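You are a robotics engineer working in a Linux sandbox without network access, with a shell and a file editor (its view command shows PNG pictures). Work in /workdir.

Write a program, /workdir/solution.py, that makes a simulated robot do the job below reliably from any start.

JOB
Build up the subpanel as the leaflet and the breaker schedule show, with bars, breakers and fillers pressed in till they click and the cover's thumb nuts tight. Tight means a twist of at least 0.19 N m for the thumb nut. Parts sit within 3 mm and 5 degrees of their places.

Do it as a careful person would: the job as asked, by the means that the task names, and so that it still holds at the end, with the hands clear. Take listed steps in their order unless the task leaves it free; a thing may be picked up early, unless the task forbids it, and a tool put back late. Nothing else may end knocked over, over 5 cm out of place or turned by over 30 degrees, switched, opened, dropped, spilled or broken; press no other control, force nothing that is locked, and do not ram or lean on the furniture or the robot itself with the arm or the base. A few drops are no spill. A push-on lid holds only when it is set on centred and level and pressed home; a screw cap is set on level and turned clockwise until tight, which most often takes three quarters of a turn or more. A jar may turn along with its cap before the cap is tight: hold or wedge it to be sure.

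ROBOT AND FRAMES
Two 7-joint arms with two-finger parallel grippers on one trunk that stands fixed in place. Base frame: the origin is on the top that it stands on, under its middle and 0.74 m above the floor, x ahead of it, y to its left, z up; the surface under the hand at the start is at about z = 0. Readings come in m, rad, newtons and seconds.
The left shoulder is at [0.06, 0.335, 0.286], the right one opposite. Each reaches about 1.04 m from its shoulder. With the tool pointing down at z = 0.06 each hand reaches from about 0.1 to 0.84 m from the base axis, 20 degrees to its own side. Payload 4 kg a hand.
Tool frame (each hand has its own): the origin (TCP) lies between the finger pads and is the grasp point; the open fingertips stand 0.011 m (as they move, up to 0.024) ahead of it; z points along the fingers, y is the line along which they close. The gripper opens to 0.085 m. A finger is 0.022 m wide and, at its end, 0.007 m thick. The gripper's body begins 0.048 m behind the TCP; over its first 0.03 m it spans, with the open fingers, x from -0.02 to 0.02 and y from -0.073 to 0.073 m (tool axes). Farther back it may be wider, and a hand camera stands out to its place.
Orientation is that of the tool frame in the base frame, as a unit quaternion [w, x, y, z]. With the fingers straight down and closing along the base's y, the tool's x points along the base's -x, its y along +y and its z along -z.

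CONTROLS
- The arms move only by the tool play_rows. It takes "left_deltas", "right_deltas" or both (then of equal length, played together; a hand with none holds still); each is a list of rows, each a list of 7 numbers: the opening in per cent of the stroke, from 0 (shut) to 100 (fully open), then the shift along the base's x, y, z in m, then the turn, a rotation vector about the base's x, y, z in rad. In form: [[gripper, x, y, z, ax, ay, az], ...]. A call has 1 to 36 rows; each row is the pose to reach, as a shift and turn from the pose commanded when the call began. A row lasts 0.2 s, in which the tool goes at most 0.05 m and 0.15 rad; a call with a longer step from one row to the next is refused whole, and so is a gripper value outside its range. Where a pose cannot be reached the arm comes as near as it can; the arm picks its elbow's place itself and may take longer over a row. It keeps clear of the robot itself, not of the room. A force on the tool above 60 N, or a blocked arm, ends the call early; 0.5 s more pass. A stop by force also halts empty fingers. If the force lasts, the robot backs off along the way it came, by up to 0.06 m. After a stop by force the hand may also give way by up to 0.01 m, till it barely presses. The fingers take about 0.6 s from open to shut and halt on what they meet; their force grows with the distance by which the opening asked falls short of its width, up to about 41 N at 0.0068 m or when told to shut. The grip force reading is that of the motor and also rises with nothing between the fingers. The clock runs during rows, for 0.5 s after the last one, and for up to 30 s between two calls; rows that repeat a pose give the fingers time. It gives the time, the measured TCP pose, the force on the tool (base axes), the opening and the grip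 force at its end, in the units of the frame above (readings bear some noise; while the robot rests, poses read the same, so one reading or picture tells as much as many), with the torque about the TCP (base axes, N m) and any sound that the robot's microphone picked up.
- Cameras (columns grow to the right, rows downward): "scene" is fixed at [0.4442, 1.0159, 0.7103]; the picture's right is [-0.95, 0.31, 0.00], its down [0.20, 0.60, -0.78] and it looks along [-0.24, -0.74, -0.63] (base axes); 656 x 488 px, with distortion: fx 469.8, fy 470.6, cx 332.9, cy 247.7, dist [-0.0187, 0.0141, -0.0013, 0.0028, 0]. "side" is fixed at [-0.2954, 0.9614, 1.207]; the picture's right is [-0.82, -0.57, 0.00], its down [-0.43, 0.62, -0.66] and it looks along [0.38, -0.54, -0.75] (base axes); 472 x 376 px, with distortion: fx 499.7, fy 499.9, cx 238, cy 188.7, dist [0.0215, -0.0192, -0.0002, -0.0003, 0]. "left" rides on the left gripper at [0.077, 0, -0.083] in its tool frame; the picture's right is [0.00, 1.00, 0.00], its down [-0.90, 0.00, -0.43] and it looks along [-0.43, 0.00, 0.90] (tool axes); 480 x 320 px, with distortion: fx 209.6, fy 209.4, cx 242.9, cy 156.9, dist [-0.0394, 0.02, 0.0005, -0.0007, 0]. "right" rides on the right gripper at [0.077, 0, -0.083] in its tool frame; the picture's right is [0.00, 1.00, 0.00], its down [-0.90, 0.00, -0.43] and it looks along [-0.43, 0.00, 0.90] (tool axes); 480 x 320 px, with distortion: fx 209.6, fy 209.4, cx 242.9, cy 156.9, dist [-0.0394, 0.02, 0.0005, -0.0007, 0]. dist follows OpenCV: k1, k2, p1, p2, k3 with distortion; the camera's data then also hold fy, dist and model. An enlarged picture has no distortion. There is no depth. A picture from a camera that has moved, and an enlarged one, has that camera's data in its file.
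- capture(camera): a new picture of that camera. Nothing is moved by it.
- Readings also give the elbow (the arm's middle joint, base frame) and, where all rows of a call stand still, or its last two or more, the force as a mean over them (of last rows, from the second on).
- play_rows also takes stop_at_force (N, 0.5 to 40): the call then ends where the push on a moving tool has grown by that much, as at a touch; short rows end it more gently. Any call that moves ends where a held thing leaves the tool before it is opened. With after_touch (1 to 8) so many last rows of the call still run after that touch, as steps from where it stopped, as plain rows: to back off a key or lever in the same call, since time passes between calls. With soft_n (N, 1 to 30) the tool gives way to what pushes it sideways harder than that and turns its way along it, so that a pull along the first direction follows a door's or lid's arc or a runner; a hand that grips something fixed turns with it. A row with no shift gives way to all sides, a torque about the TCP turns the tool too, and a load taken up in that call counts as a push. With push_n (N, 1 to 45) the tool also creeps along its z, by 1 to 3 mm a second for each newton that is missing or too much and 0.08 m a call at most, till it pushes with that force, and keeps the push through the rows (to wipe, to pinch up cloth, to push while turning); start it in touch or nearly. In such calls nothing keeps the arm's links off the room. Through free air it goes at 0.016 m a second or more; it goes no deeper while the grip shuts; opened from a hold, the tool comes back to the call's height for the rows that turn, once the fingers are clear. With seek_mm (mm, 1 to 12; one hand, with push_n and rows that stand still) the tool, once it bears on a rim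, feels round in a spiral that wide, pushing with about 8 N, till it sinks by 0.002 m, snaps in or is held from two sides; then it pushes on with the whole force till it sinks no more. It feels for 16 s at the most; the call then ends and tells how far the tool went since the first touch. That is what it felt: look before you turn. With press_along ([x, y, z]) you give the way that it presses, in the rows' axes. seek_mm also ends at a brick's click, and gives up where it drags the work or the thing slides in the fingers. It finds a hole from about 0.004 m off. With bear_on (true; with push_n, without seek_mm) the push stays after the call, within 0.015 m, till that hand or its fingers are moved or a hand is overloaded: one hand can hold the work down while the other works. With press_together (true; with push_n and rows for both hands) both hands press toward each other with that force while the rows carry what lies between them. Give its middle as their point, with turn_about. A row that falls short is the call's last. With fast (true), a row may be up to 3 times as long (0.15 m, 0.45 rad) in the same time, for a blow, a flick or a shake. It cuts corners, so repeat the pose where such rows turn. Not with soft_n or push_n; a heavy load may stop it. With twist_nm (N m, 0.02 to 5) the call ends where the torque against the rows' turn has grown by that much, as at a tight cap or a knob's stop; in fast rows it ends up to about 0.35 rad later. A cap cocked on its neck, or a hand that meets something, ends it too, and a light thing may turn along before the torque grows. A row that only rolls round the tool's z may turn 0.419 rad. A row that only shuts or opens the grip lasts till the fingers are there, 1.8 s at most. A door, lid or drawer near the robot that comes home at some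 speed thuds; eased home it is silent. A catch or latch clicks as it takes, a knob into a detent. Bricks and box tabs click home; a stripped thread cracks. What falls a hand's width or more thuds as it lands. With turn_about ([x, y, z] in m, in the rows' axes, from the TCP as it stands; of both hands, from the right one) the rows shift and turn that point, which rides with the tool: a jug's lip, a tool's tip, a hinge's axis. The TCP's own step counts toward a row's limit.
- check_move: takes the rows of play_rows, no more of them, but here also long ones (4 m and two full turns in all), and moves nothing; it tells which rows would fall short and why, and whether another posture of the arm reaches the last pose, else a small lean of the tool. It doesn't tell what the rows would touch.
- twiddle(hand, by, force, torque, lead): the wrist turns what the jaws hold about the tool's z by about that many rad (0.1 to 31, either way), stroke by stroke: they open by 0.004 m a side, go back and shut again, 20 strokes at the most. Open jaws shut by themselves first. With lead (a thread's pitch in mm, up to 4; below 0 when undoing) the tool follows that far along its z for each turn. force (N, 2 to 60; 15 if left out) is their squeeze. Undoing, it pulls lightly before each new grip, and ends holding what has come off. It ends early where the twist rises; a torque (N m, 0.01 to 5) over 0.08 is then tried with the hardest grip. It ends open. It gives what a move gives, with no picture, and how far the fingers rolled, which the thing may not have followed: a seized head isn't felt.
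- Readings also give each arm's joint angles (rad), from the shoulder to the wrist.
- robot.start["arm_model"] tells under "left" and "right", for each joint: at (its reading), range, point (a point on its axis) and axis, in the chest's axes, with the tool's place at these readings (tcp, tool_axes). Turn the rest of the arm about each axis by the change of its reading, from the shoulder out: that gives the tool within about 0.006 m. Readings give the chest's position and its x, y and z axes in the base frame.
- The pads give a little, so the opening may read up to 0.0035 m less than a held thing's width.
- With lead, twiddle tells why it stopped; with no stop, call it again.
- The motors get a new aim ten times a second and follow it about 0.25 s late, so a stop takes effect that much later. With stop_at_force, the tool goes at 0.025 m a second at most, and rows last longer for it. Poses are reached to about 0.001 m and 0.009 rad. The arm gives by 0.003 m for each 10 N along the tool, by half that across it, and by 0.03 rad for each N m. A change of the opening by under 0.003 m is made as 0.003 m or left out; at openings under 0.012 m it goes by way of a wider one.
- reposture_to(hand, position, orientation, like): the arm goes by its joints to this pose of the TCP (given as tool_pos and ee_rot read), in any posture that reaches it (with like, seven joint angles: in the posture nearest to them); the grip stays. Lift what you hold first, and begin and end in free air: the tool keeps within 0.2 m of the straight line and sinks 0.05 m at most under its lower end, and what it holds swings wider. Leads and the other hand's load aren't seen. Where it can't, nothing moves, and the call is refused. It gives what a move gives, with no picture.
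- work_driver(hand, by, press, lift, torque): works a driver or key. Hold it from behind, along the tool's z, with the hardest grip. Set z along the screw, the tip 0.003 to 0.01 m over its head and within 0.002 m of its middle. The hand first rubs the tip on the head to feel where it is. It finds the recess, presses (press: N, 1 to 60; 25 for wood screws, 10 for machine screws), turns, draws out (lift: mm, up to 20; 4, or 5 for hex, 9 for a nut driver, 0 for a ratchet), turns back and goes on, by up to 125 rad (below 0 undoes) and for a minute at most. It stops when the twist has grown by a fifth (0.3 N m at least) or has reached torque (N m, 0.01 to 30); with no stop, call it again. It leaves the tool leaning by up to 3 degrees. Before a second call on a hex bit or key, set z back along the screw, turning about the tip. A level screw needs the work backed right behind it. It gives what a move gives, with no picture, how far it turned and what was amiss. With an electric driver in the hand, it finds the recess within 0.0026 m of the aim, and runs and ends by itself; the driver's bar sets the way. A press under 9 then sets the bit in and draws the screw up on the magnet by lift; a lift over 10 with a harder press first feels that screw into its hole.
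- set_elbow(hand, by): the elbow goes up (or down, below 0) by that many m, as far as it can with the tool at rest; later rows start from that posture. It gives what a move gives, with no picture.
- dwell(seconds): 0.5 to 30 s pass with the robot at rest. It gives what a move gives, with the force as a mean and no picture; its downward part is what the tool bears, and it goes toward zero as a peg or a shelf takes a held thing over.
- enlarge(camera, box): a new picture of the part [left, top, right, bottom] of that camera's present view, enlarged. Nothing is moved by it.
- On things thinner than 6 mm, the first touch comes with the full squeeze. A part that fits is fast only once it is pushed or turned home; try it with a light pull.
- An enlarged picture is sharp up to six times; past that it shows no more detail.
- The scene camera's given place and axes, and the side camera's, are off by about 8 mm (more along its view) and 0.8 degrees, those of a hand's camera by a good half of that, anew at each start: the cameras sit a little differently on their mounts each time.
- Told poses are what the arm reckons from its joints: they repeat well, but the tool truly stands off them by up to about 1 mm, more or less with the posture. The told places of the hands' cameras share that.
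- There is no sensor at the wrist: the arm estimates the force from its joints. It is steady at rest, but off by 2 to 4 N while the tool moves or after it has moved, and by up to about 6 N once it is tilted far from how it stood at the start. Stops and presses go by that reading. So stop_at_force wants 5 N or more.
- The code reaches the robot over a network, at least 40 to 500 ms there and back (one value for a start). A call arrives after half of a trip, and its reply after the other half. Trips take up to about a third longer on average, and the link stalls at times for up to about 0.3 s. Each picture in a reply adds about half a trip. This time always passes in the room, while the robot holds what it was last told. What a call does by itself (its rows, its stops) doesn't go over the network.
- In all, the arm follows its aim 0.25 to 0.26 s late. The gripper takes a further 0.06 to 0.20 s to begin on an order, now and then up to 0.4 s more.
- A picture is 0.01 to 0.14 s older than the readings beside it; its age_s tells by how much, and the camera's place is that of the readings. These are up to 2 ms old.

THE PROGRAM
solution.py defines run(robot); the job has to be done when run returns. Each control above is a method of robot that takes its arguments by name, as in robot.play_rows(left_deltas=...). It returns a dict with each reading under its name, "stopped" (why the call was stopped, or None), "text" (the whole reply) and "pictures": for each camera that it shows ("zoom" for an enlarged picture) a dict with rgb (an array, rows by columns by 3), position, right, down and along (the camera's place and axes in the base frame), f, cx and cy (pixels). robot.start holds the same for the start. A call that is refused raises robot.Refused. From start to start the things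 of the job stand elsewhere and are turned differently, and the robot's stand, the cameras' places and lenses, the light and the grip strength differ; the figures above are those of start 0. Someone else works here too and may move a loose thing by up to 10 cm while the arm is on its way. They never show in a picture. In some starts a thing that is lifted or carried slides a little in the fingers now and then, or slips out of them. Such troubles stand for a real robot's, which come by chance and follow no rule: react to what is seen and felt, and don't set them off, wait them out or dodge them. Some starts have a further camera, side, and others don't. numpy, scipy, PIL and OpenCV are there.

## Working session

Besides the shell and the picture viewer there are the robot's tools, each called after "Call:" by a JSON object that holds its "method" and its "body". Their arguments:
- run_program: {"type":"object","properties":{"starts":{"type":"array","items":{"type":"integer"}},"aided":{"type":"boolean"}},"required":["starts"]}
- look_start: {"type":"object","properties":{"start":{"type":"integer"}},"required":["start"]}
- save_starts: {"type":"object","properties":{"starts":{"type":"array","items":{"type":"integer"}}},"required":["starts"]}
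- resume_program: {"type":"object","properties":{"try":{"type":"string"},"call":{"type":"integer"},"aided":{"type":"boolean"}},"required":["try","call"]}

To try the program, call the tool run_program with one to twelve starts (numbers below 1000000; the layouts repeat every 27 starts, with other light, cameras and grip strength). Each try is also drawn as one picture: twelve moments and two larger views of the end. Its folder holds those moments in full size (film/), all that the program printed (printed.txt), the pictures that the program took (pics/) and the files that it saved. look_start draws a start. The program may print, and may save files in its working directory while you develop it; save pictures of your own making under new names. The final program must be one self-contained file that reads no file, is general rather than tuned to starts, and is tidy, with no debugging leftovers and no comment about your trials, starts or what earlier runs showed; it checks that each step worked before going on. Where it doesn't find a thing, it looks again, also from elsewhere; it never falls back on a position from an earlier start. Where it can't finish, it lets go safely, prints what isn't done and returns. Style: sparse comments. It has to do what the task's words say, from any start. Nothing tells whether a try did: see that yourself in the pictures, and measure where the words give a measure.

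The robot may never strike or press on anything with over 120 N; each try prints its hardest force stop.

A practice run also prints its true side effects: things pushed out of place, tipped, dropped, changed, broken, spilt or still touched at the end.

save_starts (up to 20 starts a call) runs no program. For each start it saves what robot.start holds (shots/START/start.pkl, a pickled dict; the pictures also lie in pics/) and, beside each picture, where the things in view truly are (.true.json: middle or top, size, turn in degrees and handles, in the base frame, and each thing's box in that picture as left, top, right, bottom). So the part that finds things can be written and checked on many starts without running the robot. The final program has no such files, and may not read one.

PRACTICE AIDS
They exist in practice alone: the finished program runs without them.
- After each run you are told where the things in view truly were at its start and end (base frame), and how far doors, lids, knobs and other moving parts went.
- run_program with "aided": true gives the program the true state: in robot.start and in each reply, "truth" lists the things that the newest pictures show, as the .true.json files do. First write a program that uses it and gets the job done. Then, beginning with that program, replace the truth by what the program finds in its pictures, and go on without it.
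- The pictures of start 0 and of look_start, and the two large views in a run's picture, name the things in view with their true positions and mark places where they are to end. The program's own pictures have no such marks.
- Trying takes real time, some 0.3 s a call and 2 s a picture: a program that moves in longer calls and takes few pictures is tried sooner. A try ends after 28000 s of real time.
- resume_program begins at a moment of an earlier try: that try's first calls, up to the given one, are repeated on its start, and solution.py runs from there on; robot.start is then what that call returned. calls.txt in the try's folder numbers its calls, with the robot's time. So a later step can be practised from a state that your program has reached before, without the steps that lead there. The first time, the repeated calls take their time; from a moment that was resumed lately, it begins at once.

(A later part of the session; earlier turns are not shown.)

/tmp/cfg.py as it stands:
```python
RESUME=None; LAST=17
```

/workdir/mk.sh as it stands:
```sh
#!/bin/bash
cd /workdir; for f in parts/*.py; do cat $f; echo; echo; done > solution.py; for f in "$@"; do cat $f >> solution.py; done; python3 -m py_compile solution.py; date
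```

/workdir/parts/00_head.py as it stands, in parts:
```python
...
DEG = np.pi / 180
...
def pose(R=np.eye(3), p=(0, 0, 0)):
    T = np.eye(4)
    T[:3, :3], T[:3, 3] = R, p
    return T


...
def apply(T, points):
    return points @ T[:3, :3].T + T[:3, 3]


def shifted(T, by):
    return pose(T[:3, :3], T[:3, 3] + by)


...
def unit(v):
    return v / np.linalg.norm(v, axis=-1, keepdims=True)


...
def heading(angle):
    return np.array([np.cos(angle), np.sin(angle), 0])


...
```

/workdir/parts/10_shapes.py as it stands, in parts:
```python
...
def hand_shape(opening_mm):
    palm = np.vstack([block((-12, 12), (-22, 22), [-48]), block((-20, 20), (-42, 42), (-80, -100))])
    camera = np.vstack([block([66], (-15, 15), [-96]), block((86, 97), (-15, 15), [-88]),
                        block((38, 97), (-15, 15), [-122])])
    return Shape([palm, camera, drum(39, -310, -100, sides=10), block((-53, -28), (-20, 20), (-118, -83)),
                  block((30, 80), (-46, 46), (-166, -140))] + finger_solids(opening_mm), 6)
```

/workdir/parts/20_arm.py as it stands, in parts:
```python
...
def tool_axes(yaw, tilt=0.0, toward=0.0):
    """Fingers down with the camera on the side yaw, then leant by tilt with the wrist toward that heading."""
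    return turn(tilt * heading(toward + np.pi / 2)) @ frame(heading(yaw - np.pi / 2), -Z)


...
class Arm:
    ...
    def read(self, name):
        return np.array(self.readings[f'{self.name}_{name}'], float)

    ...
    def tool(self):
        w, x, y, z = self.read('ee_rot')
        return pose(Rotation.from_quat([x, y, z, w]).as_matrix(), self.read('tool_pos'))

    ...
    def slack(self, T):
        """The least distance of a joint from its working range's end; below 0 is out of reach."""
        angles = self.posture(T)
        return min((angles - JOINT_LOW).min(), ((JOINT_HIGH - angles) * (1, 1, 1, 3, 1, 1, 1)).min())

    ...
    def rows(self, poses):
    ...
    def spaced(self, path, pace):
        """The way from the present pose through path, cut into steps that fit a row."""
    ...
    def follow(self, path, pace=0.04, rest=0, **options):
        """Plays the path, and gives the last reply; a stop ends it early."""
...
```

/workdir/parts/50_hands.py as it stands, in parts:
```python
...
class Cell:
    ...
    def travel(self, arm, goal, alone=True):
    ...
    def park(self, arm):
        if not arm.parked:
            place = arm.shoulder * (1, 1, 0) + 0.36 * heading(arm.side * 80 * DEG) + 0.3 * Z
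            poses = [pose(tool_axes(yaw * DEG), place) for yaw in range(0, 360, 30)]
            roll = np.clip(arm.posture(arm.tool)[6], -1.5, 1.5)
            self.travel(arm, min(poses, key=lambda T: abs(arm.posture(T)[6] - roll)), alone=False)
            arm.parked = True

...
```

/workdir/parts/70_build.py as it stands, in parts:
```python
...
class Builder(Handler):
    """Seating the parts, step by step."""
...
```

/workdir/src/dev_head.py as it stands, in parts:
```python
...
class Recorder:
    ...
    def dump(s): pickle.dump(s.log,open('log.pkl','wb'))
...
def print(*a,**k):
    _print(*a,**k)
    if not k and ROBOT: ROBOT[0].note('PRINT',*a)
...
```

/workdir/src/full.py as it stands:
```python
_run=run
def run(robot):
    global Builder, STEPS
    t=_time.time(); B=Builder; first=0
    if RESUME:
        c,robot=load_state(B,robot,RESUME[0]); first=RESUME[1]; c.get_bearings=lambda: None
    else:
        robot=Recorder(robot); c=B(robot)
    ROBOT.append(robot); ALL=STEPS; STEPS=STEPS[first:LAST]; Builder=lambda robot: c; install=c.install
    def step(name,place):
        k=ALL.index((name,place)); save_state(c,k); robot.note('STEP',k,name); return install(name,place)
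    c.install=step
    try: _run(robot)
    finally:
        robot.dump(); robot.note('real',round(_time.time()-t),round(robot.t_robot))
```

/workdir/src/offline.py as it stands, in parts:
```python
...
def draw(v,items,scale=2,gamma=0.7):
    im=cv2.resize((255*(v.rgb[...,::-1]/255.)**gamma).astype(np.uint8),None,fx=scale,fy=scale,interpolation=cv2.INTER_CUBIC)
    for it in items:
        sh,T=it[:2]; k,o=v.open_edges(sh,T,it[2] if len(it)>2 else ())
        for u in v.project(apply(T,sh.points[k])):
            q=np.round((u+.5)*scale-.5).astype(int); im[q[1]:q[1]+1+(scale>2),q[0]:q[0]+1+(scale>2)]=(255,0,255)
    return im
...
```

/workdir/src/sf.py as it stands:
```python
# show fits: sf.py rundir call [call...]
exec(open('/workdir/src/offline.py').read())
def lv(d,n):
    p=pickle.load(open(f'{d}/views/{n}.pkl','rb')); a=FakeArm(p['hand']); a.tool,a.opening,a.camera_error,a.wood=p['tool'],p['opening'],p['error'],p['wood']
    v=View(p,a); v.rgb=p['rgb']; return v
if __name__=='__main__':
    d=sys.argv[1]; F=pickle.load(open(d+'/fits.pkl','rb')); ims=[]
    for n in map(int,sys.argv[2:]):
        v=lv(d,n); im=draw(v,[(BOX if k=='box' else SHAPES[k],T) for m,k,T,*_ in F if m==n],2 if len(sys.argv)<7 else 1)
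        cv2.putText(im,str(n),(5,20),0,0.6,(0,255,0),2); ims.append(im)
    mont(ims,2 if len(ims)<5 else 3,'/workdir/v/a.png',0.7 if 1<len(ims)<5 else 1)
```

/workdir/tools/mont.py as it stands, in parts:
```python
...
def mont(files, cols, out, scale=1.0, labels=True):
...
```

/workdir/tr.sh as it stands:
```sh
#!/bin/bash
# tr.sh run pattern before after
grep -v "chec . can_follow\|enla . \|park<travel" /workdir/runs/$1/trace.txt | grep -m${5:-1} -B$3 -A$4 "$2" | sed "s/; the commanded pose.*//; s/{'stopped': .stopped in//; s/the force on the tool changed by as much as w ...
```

View /workdir/v/a.png

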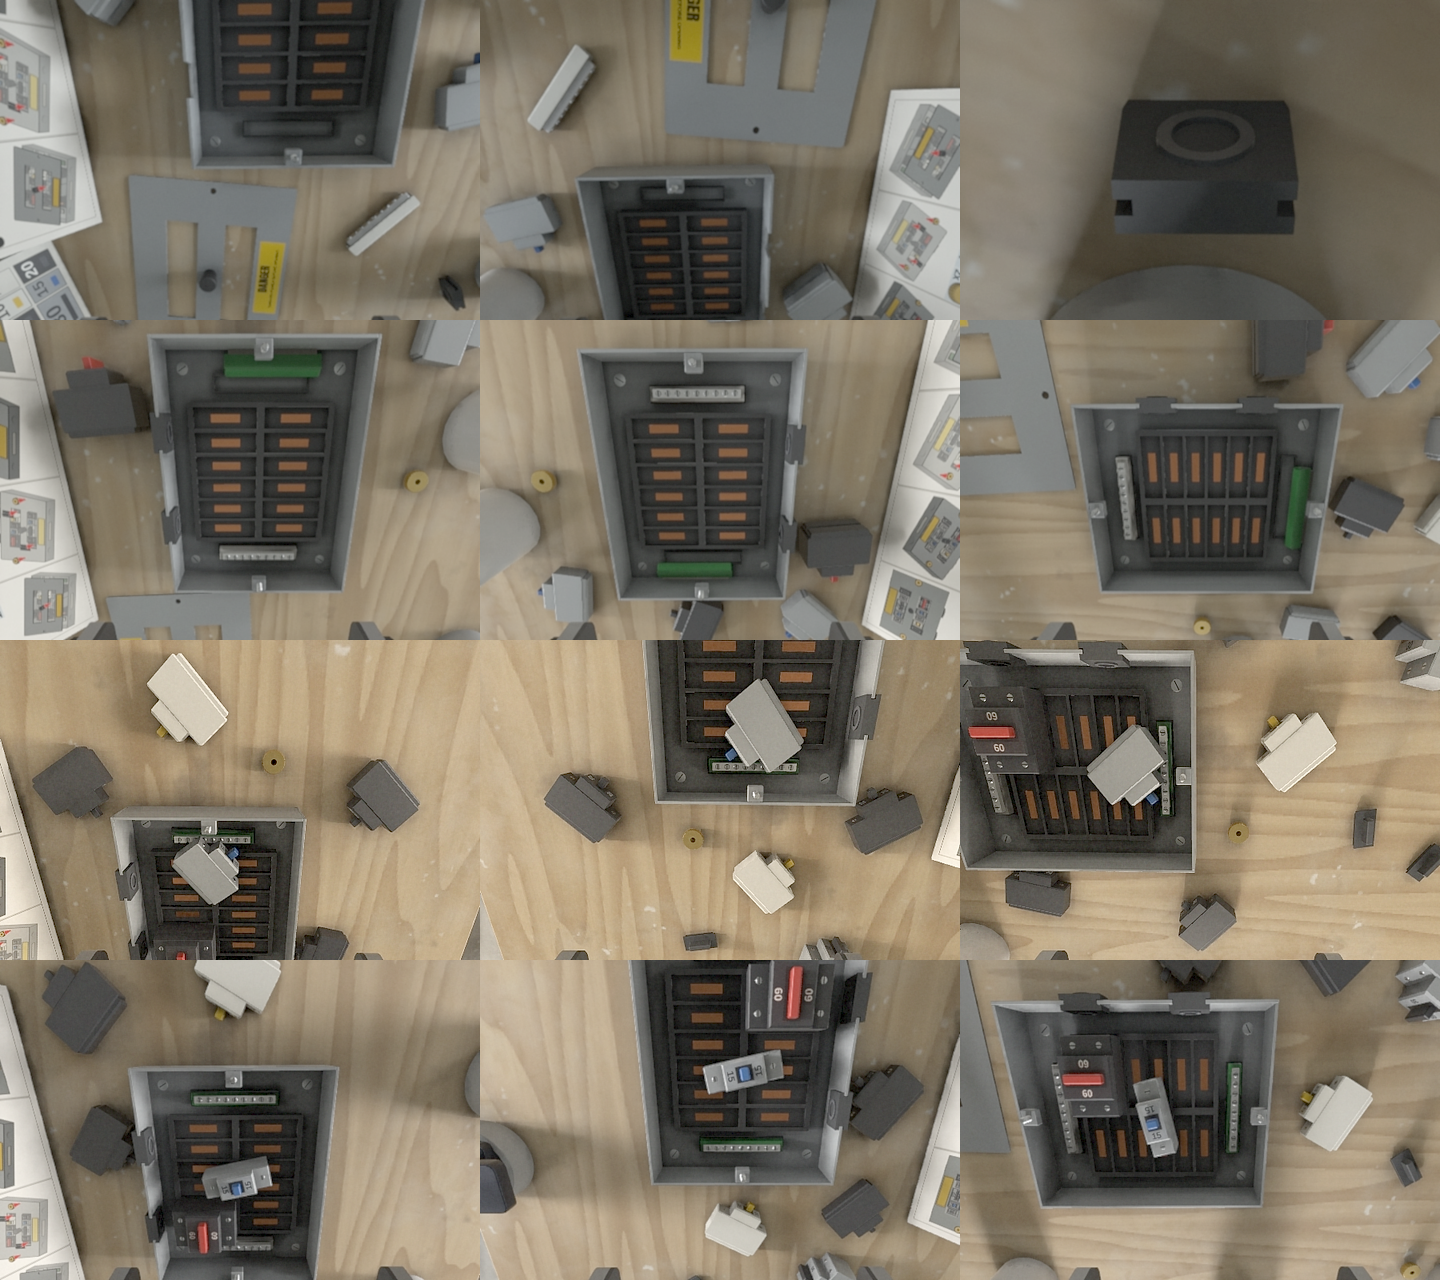

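```bash
cd /workdir && ./tr.sh 023_start36 "slipped" 3 40 | grep -v "travel<look"; ./tr.sh 023_start32 "slipped" 3 12 | grep -v "travel<look"
```

```text
85 232s play l set_grip<close<pick p[248.5 57.1 38.1] F[-1. 1. 2.] w13.3 
86 234s play l rise<pick<bring p[248.4 57.6 138.9] F[-2. 0. -4.] w13.3 
87 242s play l travel<reach<lower p[ 422.5 -229.2 137.5] F[-1. -0. -0.] w0.0 row 33 (left hand): the held thing left the tool
 lower the cable entry slipped out of the fingers 
 PRINT Trouble with the cable entry: the cable entry slipped out of the fingers
89 254s repo l reposture<travel<park p[123.1 684.8 299.6] F[ 1. -3. -4.] w0.0 
 stock missing {} [('ca', 204, -347, 7, 1.63)]
 choose ('cable entry', array([0.08, 0.04, 0.02]), 'set down', 'right')
98 302s play r travel<reach<pick p[ 90.7 37.8 135.3] F[-1. 0. 0.] w47.2 
 sight cable entry [ 0.3 -1.6 -0.5 -0.1 0.1 -0.6] score 1.85 true-est [-0.9 0.7 0.7] z0.017 tilt 0 yaw -65.0
101 304s play r pick<bring<install p[ 88.7 36. 103.2] F[0. 0. 1.] w47.2 
102 308s play r feel<pick<bring p[90.5 35.7 34.4] F[ 1. -1. 0.] w47.2 
103 310s play r set_grip<close<pick p[90.6 35.9 34.3] F[ 0. -1. 0.] w38.0 
104 312s play r rise<pick<bring p[ 90.9 35.3 134.5] F[-0. -1. -0.] w38.0 
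105 315s play r travel<reach<set_down p[ 486.8 -221.7 134.4] F[ 0. 0. -1.] w38.0 
 load moved [-1.4 -1.2 0.4 -0.1 0.1 0.3] True true-est [-1.1 -0.5 0.6] z0.117 tilt 0 yaw -150.0
108 318s play r set_down<bring<install p[ 486.2 -223.3 104. ] F[ 0. -1. -1.] w38.0 
109 321s play r feel<set_down<bring p[ 487. -222.4 38.8] F[ 1. -0. 0.] w38.0 
110 322s play r feel<set_down<bring p[ 486.4 -223.3 34.3] F[1. 0. 1.] w38.0 
111 324s play r set_grip<let_go<set_down p[ 486.4 -223.6 34.3] F[1. 0. 0.] w43.9 
112 326s play r rise<set_down<bring p[ 486.5 -223.2 134.8] F[ 0. 0. -1.] w43.9 
 choose ('cable entry', array([ 0.48, -0.22, 0.02]), 'seat', 'right')
113 330s play r travel<reach<pick p[ 484.7 -215.9 137.8] F[ 0. -1. -1.] w22.0 
 sight cable entry [-0.7 -1.4 -0.1 -0. 0. -0.2] score 1.73 true-est [-0.3 -0.6 0.2] z0.017 tilt 0 yaw -150.0
116 332s play r pick<bring<install p[ 482.4 -217.8 107.9] F[ 0. -1. 1.] w22.0 
117 336s play r feel<pick<bring p[ 483.7 -217.3 37.9] F[ 1. -1. -0.] w22.0 
118 337s play r set_grip<close<pick p[ 483.8 -217.2 38.3] F[ 1. -1. -0.] w13.3 
119 339s play r rise<pick<bring p[ 483.6 -217. 138.6] F[ 0. -1. -2.] w13.3 
120 343s play r travel<reach<lower p[ 424.2 -230. 137.8] F[-1. -0. -1.] w13.3 
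 load moved [-0.3 -0.6 0.5 0. -0.1 -0.2] True true-est [-0.8 0.4 -0.2] z0.116 tilt 0 yaw 90.0
 box moved [-0.1 0.3 -0.3 0. 0. -0. ] support 0.65
124 346s play r lower<seat<bring p[ 423.6 -230.6 138.8] F[ 0. 0. -1.] w13.3 
125 350s play r feel<lower<seat p[ 423.4 -230.7 71.9] F[ 1. -0. 1.] w13.3 
126 352s play r feel<lower<seat p[ 423.7 -230.2 65.7] F[ 0. -2. 0.] w13.3 
 lower True gap 0.4
127 354s play r press<seat<bring p[ 423.8 -230.2 65.5] F[-3. -2. 15.] w13.3 
128 356s play r set_grip<let_go<seat p[ 423.7 -230.2 65.6] F[-0. -1. 1.] w18.9 
129 358s play r rise<seat<bring p[ 423.4 -230.5 159.9] F[ 0. -0. -0.] w18.9 
 inspect True cable entry [ 0.3 0.6 0. 0.2 0.2 -0.4] support 0.84 | seat true-est [-0.1 -0.3 0.3] z0.044 tilt 0 yaw 90.0
165 368s play l travel<reach<hand_over p[383.8 13.6 239.4] F[-0. 1. -2.] w24.0 
166 374s repo l reposture<travel<reach p[360.7 8.7 214.4] F[-1. -1. 0.] w0.0 {'stopped': 'stopped (left hand): the held thing left the tool
167 374s play l travel<reach<hand_over p[383.4 13.7 155.7] F[ 0. -1. 1.] w0.0 
 PRINT Trouble with the neutral bar: the neutral bar slipped out of the fingers
 stock missing {} [('ne', 318, 1, 7, 1.73)]
 choose there is no way to take the neutral bar
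 PRINT Trouble with the neutral bar: there is no way to take the neutral bar
 stock missing {} [('ne', 318, 0, 7, 1.74)]
 choose there is no way to take the neutral bar
 PRINT Trouble with the neutral bar: there is no way to take the neutral bar
```

```bash
cd /workdir && grep "stock\|choose\|sight\|PRINT" runs/023_start36/trace.txt | sed -n '9,22p' | cut -c1-170; grep -A3 "sight<pick" runs/023_start36/trace.txt | grep enla | cut -d' ' -f1 | tr '\n' ' '; grep "enla" runs/023_start36/trace.txt | tail -32 | cut -d' ' -f1,4 | tr '\n' ' '; python3 - <<'EOF'
import sys
exec(open('/workdir/src/sf.py').read().split("if __name__")[0])
d='runs/023_start36'; L=open(d+'/trace.txt').read().split('\n')
ns=[int(l.split()[0]) for l in L if 'enla' in l and int(l.split()[0])>130][:6]; print(ns)
mont([draw(lv(d,n),[],1,0.6) for n in ns],3,'/workdir/v/a.png',1)
EOF
```

```text
    choose ('cable entry', array([ 0.48, -0.22,  0.02]), 'seat', 'right')
115 0s enla r close_up<sight<pick 
    sight cable entry [-0.7 -1.4 -0.1 -0.   0.  -0.2] score 1.73 true-est [-0.3 -0.6  0.2] z0.017 tilt 0 yaw -150.0
    choose ('cable entry', array([ 0.2 , -0.35,  0.01]), 'set down', 'left')
136 0s enla l close_up<sight<pick 
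    sight cable entry [0. 0. 0. 0. 0. 0.] the cable entry is not where it was true-est [ 36.1 -34.8   3.4] z0.01 tilt 90 yaw -90.0
    PRINT Trouble with the cable entry: the cable entry is not where it was
    stock missing {'cable entry': 1} []
    stock missing {} [('ca', 438, -221, 7, 1.15)]
    choose there is no way to take the cable entry
    PRINT Trouble with the cable entry: there is no way to take the cable entry
    stock missing {'cable entry': 1} []
    stock missing {} [('ca', 190, -390, 7, 1.31)]
    choose there is no way to take the cable entry
82 100 115 136 70 l 72 l 77 l 79 l 82 l 92 r 97 r 100 r 107 r 115 r 122 r 123 r 130 r 136 l 139 r 141 r 143 r 145 r 147 r 152 r 154 r 156 r 158 r 160 r 162 r 164 r 166 r 168 r 170 r 172 r 174 r 176 r [136, 139, 141, 143, 145, 147]
```

View /workdir/v/a.png

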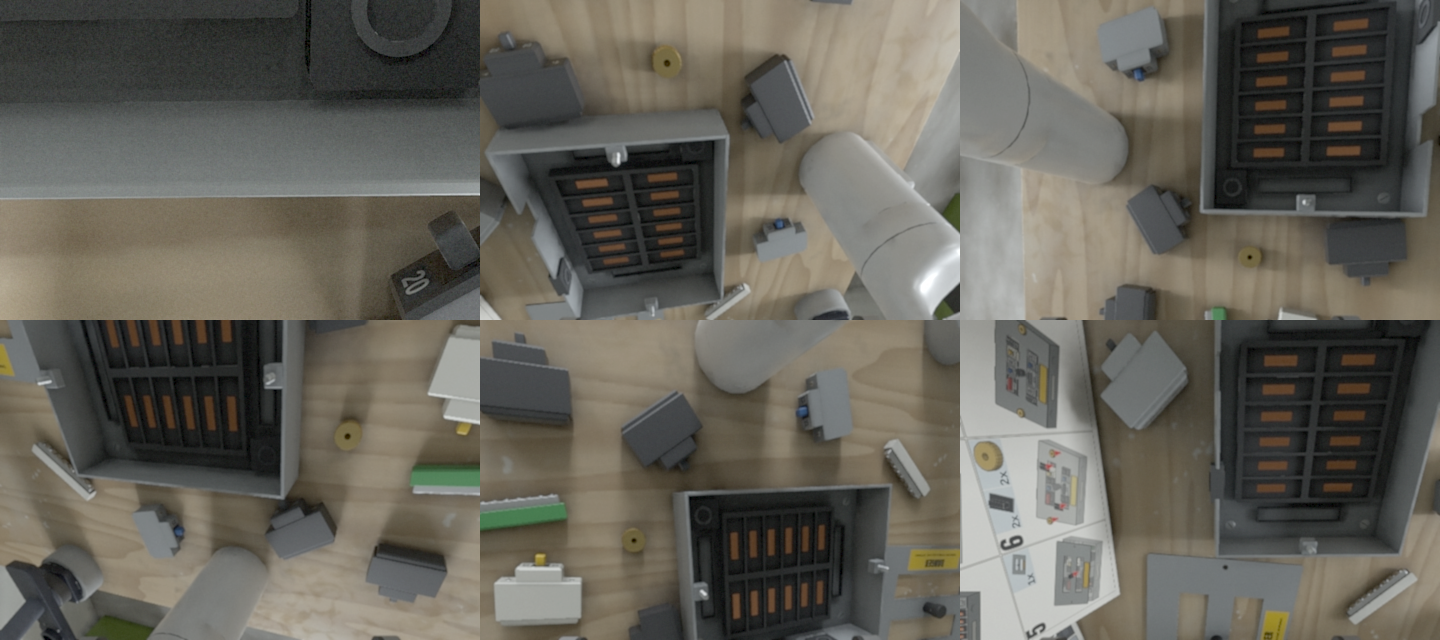

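```bash
cd /workdir && cat > src/exp_post.py <<'EOF'
def run(robot):
    import pickle
    c=Builder(robot); L,R=c.arms
    for arm in c.arms:
        x,_,z=arm.tool[:3,3]; arm.follow([shifted(arm.tool,(min(0,0.43-x),0,0.33-z))])
    c.park(R); L.grip=0.045
    rng=np.random.default_rng(0); out=[]
    for yaw0 in (0,90,180,270):
        c.travel(L,pose(tool_axes(yaw0*DEG),(0.3,-0.2,0.2)))
        n=0
        while n<110:
            p=R.shoulder*(1,1,0)+rng.uniform(0.065,0.19)*heading(rng.uniform(-50,100)*DEG)+rng.choice([0.02,0.12])*Z
            T=pose(tool_axes((yaw0+rng.uniform(-45,45))*DEG,rng.uniform(0,45)*DEG*(rng.random()<0.8),rng.uniform(-30,150)*DEG),p)
            pts=apply(T,hand_shape(45).points); d=np.linalg.norm(pts[:,:2]-R.shoulder[:2],axis=1).min()
            if L.slack(T)<0.1 or not 0.04<d<0.11: continue
            n+=1; away=unit((p-R.shoulder)*(1,1,0))
            poses=L.spaced([shifted(T,0.08*away),T],0.2)[-34:]
            r=robot.check_move(left_deltas=L.rows([shifted(T,0.08*away),T]))
            out.append((T,r['text']))
    pickle.dump((out,R.shoulder,R.joints,R.read('elbow'),L.shoulder,L.lengths),open('post.pkl','wb'))
EOF
./mk.sh src/exp_post.py
```

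```text
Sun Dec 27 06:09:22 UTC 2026
```

Call:
{"method": "run_program", "body": {"starts": [35], "aided": true}}

```text
start 35: the program ran to its end; ended at 226 s after 453 calls; force stops 0; side effects: none; picture: runs/024_start35/film.png
truly, at the start (base frame, m): cable entry middle [0.18, -0.208, 0.017], turned 63.0 degrees; cable entry middle [0.243, -0.016, 0.017], turned 115.0 degrees; subpanel cover middle [0.399, 0.056, 0.016], turned 94.0 degrees; double breaker middle [0.276, -0.722, 0.025], turned 168.0 degrees; single breaker middle [0.501, -0.294, 0.012], turned -163.0 degrees; single breaker middle [0.308, -0.461, 0.012], turned 118.0 degrees; single breaker middle [0.132, -0.583, 0.012], turned 76.0 degrees; single breaker middle [0.299, -0.591, 0.012], turned 23.0 degrees; double breaker middle [0.096, -0.467, 0.025], turned -164.0 degrees; single breaker middle [0.494, -0.635, 0.012], turned 176.0 degrees; single breaker middle [0.454, -0.498, 0.012], turned 59.0 degrees; neutral bar middle [0.075, -0.091, 0.007], turned 91.0 degrees; ground bar middle [0.217, -0.568, 0.007], turned 2.0 degrees; filler plate middle [0.421, -0.75, 0.012], turned 28.0 degrees; thumb nut middle [0.122, -0.278, 0.008], turned -100.0 degrees; filler plate middle [0.408, -0.657, 0.012], turned 168.0 degrees
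truly, at the end (base frame, m): cable entry middle [0.18, -0.208, 0.017], turned 63.0 degrees; cable entry middle [0.243, -0.016, 0.017], turned 115.0 degrees; subpanel cover middle [0.399, 0.056, 0.016], turned 94.0 degrees; double breaker middle [0.276, -0.722, 0.025], turned 168.0 degrees; single breaker middle [0.501, -0.294, 0.012], turned -163.0 degrees; single breaker middle [0.308, -0.461, 0.012], turned 118.0 degrees; single breaker middle [0.132, -0.583, 0.012], turned 76.0 degrees; single breaker middle [0.299, -0.591, 0.012], turned 23.0 degrees; double breaker middle [0.096, -0.467, 0.025], turned -164.0 degrees; single breaker middle [0.494, -0.635, 0.012], turned 176.0 degrees; single breaker middle [0.454, -0.498, 0.012], turned 59.0 degrees; neutral bar middle [0.075, -0.091, 0.007], turned 91.0 degrees; ground bar middle [0.217, -0.568, 0.007], turned 2.0 degrees; filler plate middle [0.421, -0.75, 0.012], turned 28.0 degrees; thumb nut middle [0.122, -0.278, 0.008], turned -100.0 degrees; filler plate middle [0.408, -0.657, 0.012], turned 168.0 degrees
```

```bash
cd /workdir; wc -l parts/*; cat mk.sh dev.sh; cat parts/00_head* parts/10_shapes*
```

```text
   85 parts/00_head.py
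  181 parts/10_shapes.py
  223 parts/15_view.py
  193 parts/16_find.py
  184 parts/20_arm.py
   47 parts/25_calib.py
   81 parts/30_table.py
  247 parts/40_plan.py
   15 parts/45_steps.py
  145 parts/50_hands.py
  138 parts/60_work.py
  196 parts/70_build.py
 1735 total
#!/bin/bash
cd /workdir; for f in parts/*.py; do cat $f; echo; echo; done > solution.py; for f in "$@"; do cat $f >> solution.py; done; python3 -m py_compile solution.py; date
#!/bin/bash
echo "RESUME=${1:-None}; LAST=${2:-17}" > /tmp/cfg.py; /workdir/mk.sh src/dev_head.py /tmp/cfg.py src/full.py
"""Builds up the subpanel: entries and bars, both breaker rows, cover, fillers and thumb nuts.

The hand cameras map the table and fit shape models to what they see. A part that cannot go
straight to its place is first stood upright or moved, the bars by way of the other hand.
Poses are 4 x 4 matrices in metres; the shapes are written in millimetres.
"""
import copy
import itertools
from collections import Counter, namedtuple
from functools import cached_property, lru_cache

import cv2
import numpy as np
from scipy.ndimage import maximum_filter1d
from scipy.optimize import least_squares
from scipy.spatial import ConvexHull
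from scipy.spatial.transform import Rotation

MM = 0.001
DEG = np.pi / 180
X, Y, Z = np.eye(3)


class Trouble(Exception):
    """A step did not come out as expected; place tells where to look again."""

    def __init__(self, what, place=None):
        super().__init__(what)
        self.place = place


# ---------------------------------------------------------------- poses

def turn(vector):
    return cv2.Rodrigues(np.asarray(vector, float))[0]


def turn_of(R):
    return Rotation.from_matrix(R).as_rotvec()


def pose(R=np.eye(3), p=(0, 0, 0)):
    T = np.eye(4)
    T[:3, :3], T[:3, 3] = R, p
    return T


def inverse(T):
    return pose(T[:3, :3].T, -T[:3, :3].T @ T[:3, 3])


def apply(T, points):
    return points @ T[:3, :3].T + T[:3, 3]


def shifted(T, by):
    return pose(T[:3, :3], T[:3, 3] + by)


def nudged(T, step, centre):
    """T after a shift step[:3] and a turn step[3:] about centre."""
    R = turn(step[3:])
    return pose(R @ T[:3, :3], centre + R @ (T[:3, 3] - centre) + step[:3])


def step_between(A, B):
    return np.r_[B[:3, 3] - A[:3, 3], turn_of(B[:3, :3] @ A[:3, :3].T)]


def unit(v):
    return v / np.linalg.norm(v, axis=-1, keepdims=True)


def wrap(angle):
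    return (angle + np.pi) % (2 * np.pi) - np.pi


def heading(angle):
    return np.array([np.cos(angle), np.sin(angle), 0])


def frame(y, z):
    return np.stack([np.cross(y, z), y, z], 1)


# ---------------------------------------------------------------- shapes

def loft(levels, x=0, y=0, sides=4):
    """Corners of a convex solid with a (z, half x, half y) outline at each level."""
    angles = (np.arange(sides) + 0.5) * 2 * np.pi / sides
    ring = np.c_[np.cos(angles), np.sin(angles)] * (np.sqrt(2) if sides == 4 else 1)
    return np.vstack([np.c_[ring * (a, b) + (x, y), np.full(sides, z)] for z, a, b in levels])


def block(xs, ys, zs):
    return np.array(list(itertools.product(xs, ys, zs)), float)


def drum(radius, z0, z1, x=0, y=0, sides=24):
    return loft([(z0, radius, radius), (z1, radius, radius)], x, y, sides)


class Shape:
    """A union of convex solids, with points along its edges."""

    def __init__(self, solids, spacing=2.0):
        self.solids = [solid * MM for solid in solids]
        self.corners = np.vstack(self.solids)
        self.centre = (self.corners.min(0) + self.corners.max(0)) / 2
        self.radius = np.linalg.norm(self.corners - self.centre, axis=1).max()
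        planes, samples = [], []
        for solid in self.solids:
            hull = ConvexHull(solid)
            planes.append(np.unique(hull.equations.round(6), axis=0))
            for i, neighbours in enumerate(hull.neighbors):
                for k, j in enumerate(neighbours):
                    n1, n2 = hull.equations[[i, j], :3]
                    if i < j and n1 @ n2 < 0.9999:
                        a, b = solid[np.delete(hull.simplices[i], k)]
                        count = max(1, int(np.linalg.norm(b - a) / (spacing * MM)))
                        samples += [(a + (b - a) * (m + 0.5) / count, unit(b - a), n1, n2)
                                    for m in range(count)]
        self.planes = np.vstack(planes)
        self.first = np.cumsum([0] + [len(p) for p in planes[:-1]])
        samples = np.array(samples)
        point, _, n1, n2 = samples.transpose(1, 0, 2)
        left, right, out = (self.contains(point + 0.15 * MM * v + 0.002 * MM * (n1 + n2))
                            for v in (n1 - n2, n2 - n1, n1 + n2))
        seam = ((left ^ right) & ~out) | (left & right)
        self.points, self.tangents, self.n1, self.n2 = samples[~seam].transpose(1, 0, 2)
        self.sharp = (self.n1 * self.n2).sum(1) < 0.5

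    def joined(self, other, T):
        """This shape with another one fixed to it at T."""
        both, R = copy.copy(self), T[:3, :3]
        normals = other.planes[:, :3] @ R.T
        both.planes = np.vstack([self.planes, np.c_[normals, other.planes[:, 3] - normals @ T[:3, 3]]])
        both.first = np.r_[self.first, other.first + len(self.planes)]
        both.solids = self.solids + [apply(T, solid) for solid in other.solids]
        both.points = np.vstack([self.points, apply(T, other.points)])
        both.sharp = np.r_[self.sharp, other.sharp]
        for name in ('tangents', 'n1', 'n2'):
            setattr(both, name, np.vstack([getattr(self, name), getattr(other, name) @ R.T]))
        return both

    def depths(self, points):
        return points @ self.planes[:, :3].T + self.planes[:, 3]

    def contains(self, points, margin=0.0):
        return (np.maximum.reduceat(self.depths(points), self.first, 1) < margin).any(1)

    def hides(self, points, eye, margin=-0.05 * MM):
        """Which points are hidden from eye by this shape, grown by margin."""
        if len(points) == 0:
            return np.zeros(0, bool)
        depth = self.depths(points) - margin
        rate = (eye - points) @ self.planes[:, :3].T
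        rate[rate == 0] = 1e-12
        meet = -depth / rate
        enter = np.maximum.reduceat(np.where(rate < 0, meet, 0), self.first, 1)
        leave = np.minimum.reduceat(np.where(rate > 0, meet, 1), self.first, 1)
        return (np.maximum(enter, 0) < np.minimum(leave, 1)).any(1)

    def visible_edges(self, eye):
        """Indices of the edge points seen from eye, and which of them lie on an outline."""
        sight = eye - self.points
        front1, front2 = (sight * self.n1).sum(1) > 0, (sight * self.n2).sum(1) > 0
        seen = np.flatnonzero((front1 ^ front2) | (front1 & front2 & self.sharp))
        seen = seen[~self.hides(self.points[seen], eye)]
        return seen, (front1 ^ front2)[seen]


PITCH, ROW, STUD, HOLDER, NOTCH, RIM = 25.4, 39, 121, 97.9, 50, 61
STRIPS = [((slot - 2.5) * PITCH, y) for y in (-ROW, ROW) for slot in range(6)]


def breaker_solids(poles):
    wide = (poles - 1) * PITCH / 2
    half = 12.4 + wide
    feet = [loft([(0, 9.3, 32.7), (1.8, 11.1, 34.5), (6.01, 11.1, 34.5)], x)
            for x in sorted({-wide, wide})]
    body = loft([(6, half, 38), (43.8, half, 38), (45, half - 1.2, 36.8)])
    nose = loft([(44.99, half, 20), (58, half, 20), (60, half - 2, 18)])
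    toggle = block((-4.5 - wide, 4.5 + wide), (-3.9, 3.9), (59.99, 70.7))
    return feet + [body, nose, toggle]


def entry_solids():
    cheeks = [np.vstack([block((-18, 18), (4.1 * s, 6.6 * s), [0]),
                         block((-19, 19), (2.05 * s, 6.6 * s), (4, 33.7))]) for s in (-1, 1)]
    return cheeks + [block((-15, 15), (-2.06, 2.06), (6, 33.7))]


def cover_solids():
    plate = [block((77.1 * s, 132.5 * s), (-105, 105), (0, 3)) for s in (-1, 1)]
    plate += [block((-77.11, 77.11), ys, (0, 3)) for ys in ((-105, -60), (-18, 18), (60, 105))]
    holes = [drum(3.8, 2.99, 3.2, STUD * s, sides=12) for s in (-1, 1)]
    knob = loft([(2.99, 12, 12), (29, 12, 12), (31, 10, 10)], sides=24)
    return plate + holes + [block((-58, 58), (-99.8, -66.1), (2.99, 3.2)), knob]


def box_solids():
    solids = [block((-132.4, 132.4), (-104.9, 104.9), (0, 3)),
              block((-132.4, 132.4), (-104.9, -102), (2.99, RIM)),
              block((-132.4, 132.4), (102, 104.9), (2.99, 33)),
              block((-34.5, 34.5), (102, 104.9), (32.99, RIM)),
              block((-79.5, 79.5), (-80, 80), (2.99, 14.9)),
              block((-74.61, 74.61), (-4.1, 4.1), (14.89, 20))]
    for s in (-1, 1):
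        solids += [block((129.5 * s, 132.4 * s), (-102.01, 102.01), (2.99, RIM)),
                   block((65.5 * s, 132.4 * s), (102, 104.9), (32.99, RIM)),
                   block((114 * s, 129.51 * s), (-8, 8), (49, RIM)),
                   block((-79.5, 79.5), (73.9 * s, 80 * s), (14.89, 20)),
                   block((74.6 * s, 79.5 * s), (-73.91, 73.91), (14.89, 20)),
                   block((88.5 * s, 107.3 * s), (-52.4, 52.4), (2.99, 9)),
                   drum(3, RIM - 0.01, 75, STUD * s, sides=12)]
    return solids + [block((x - 4, x + 4), (y - 16, y + 16), (14.89, 15.2)) for x, y in STRIPS]


BOX = Shape(box_solids(), 4)
SHAPES = {
    'single': Shape(breaker_solids(1)),
    'double': Shape(breaker_solids(2)),
    'bar': Shape([loft([(0, 5.5, 48.5), (1.5, 7, 50), (16, 7, 50)]),
                  block((-4, 4), (-46, 46), (15.99, 23.5))]),
    'entry': Shape(entry_solids(), 1),
    'filler': Shape([loft([(0, 10, 18.3), (2, 12, 20.3), (6.51, 12, 20.3)]),
                     block((-12.3, 12.3), (-23.8, 23.8), (6.5, 8.3)),
                     block((-3.9, 3.9), (-14.8, 14.8), (8.29, 22.7))], 1),
    'nut': Shape([drum(8, 0, 5.01), drum(12.7, 5, 15, sides=48), drum(3.2, 14.99, 15.2)], 1),
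    'cover': Shape(cover_solids(), 3),
}


def tip_reach(opening):
    """How far the fingertips stand ahead of the TCP."""
    return np.sqrt(0.05715 ** 2 - (opening / 2 - 0.0057) ** 2) - 0.0329


def finger_solids(opening_mm):
    inner, tip = opening_mm / 2, tip_reach(opening_mm * MM) / MM
    crank_y, crank_z = np.interp(opening_mm, (0, 85), (56, 63)), np.interp(opening_mm, (0, 85), (-62, -86))
    solids = []
    for s in (-1, 1):
        knuckle = block((-13.5, 13.5), s * (inner + np.array([19, 31])), (tip - 56, tip - 44.5))
        crank = block((-17, 17), (s * (crank_y - 6), s * (crank_y + 7)), (crank_z - 7, crank_z + 5))
        root = block((-13.5, 13.5), (s * inner, s * (inner + 14)), (tip - 50, tip - 37.5))
        solids += [block((-11, 11), (s * inner, s * (inner + 7)), (tip - 37.5, tip)),
                   block((-7.5, 7.5), (s * (inner + 7), s * (inner + 13)), (tip - 40, tip - 6.5)),
                   np.vstack([root, knuckle]), np.vstack([knuckle, crank]),
                   np.vstack([root, block((-19.5, 19.5), (s * 6, s * 20), (-82, -72))])]
    return solids


@lru_cache(None)
def finger_shape(opening_mm):
    return Shape(finger_solids(opening_mm), 50)


@lru_cache(None)
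def hand_shape(opening_mm):
    palm = np.vstack([block((-12, 12), (-22, 22), [-48]), block((-20, 20), (-42, 42), (-80, -100))])
    camera = np.vstack([block([66], (-15, 15), [-96]), block((86, 97), (-15, 15), [-88]),
                        block((38, 97), (-15, 15), [-122])])
    return Shape([palm, camera, drum(39, -310, -100, sides=10), block((-53, -28), (-20, 20), (-118, -83)),
                  block((30, 80), (-46, 46), (-166, -140))] + finger_solids(opening_mm), 6)
```

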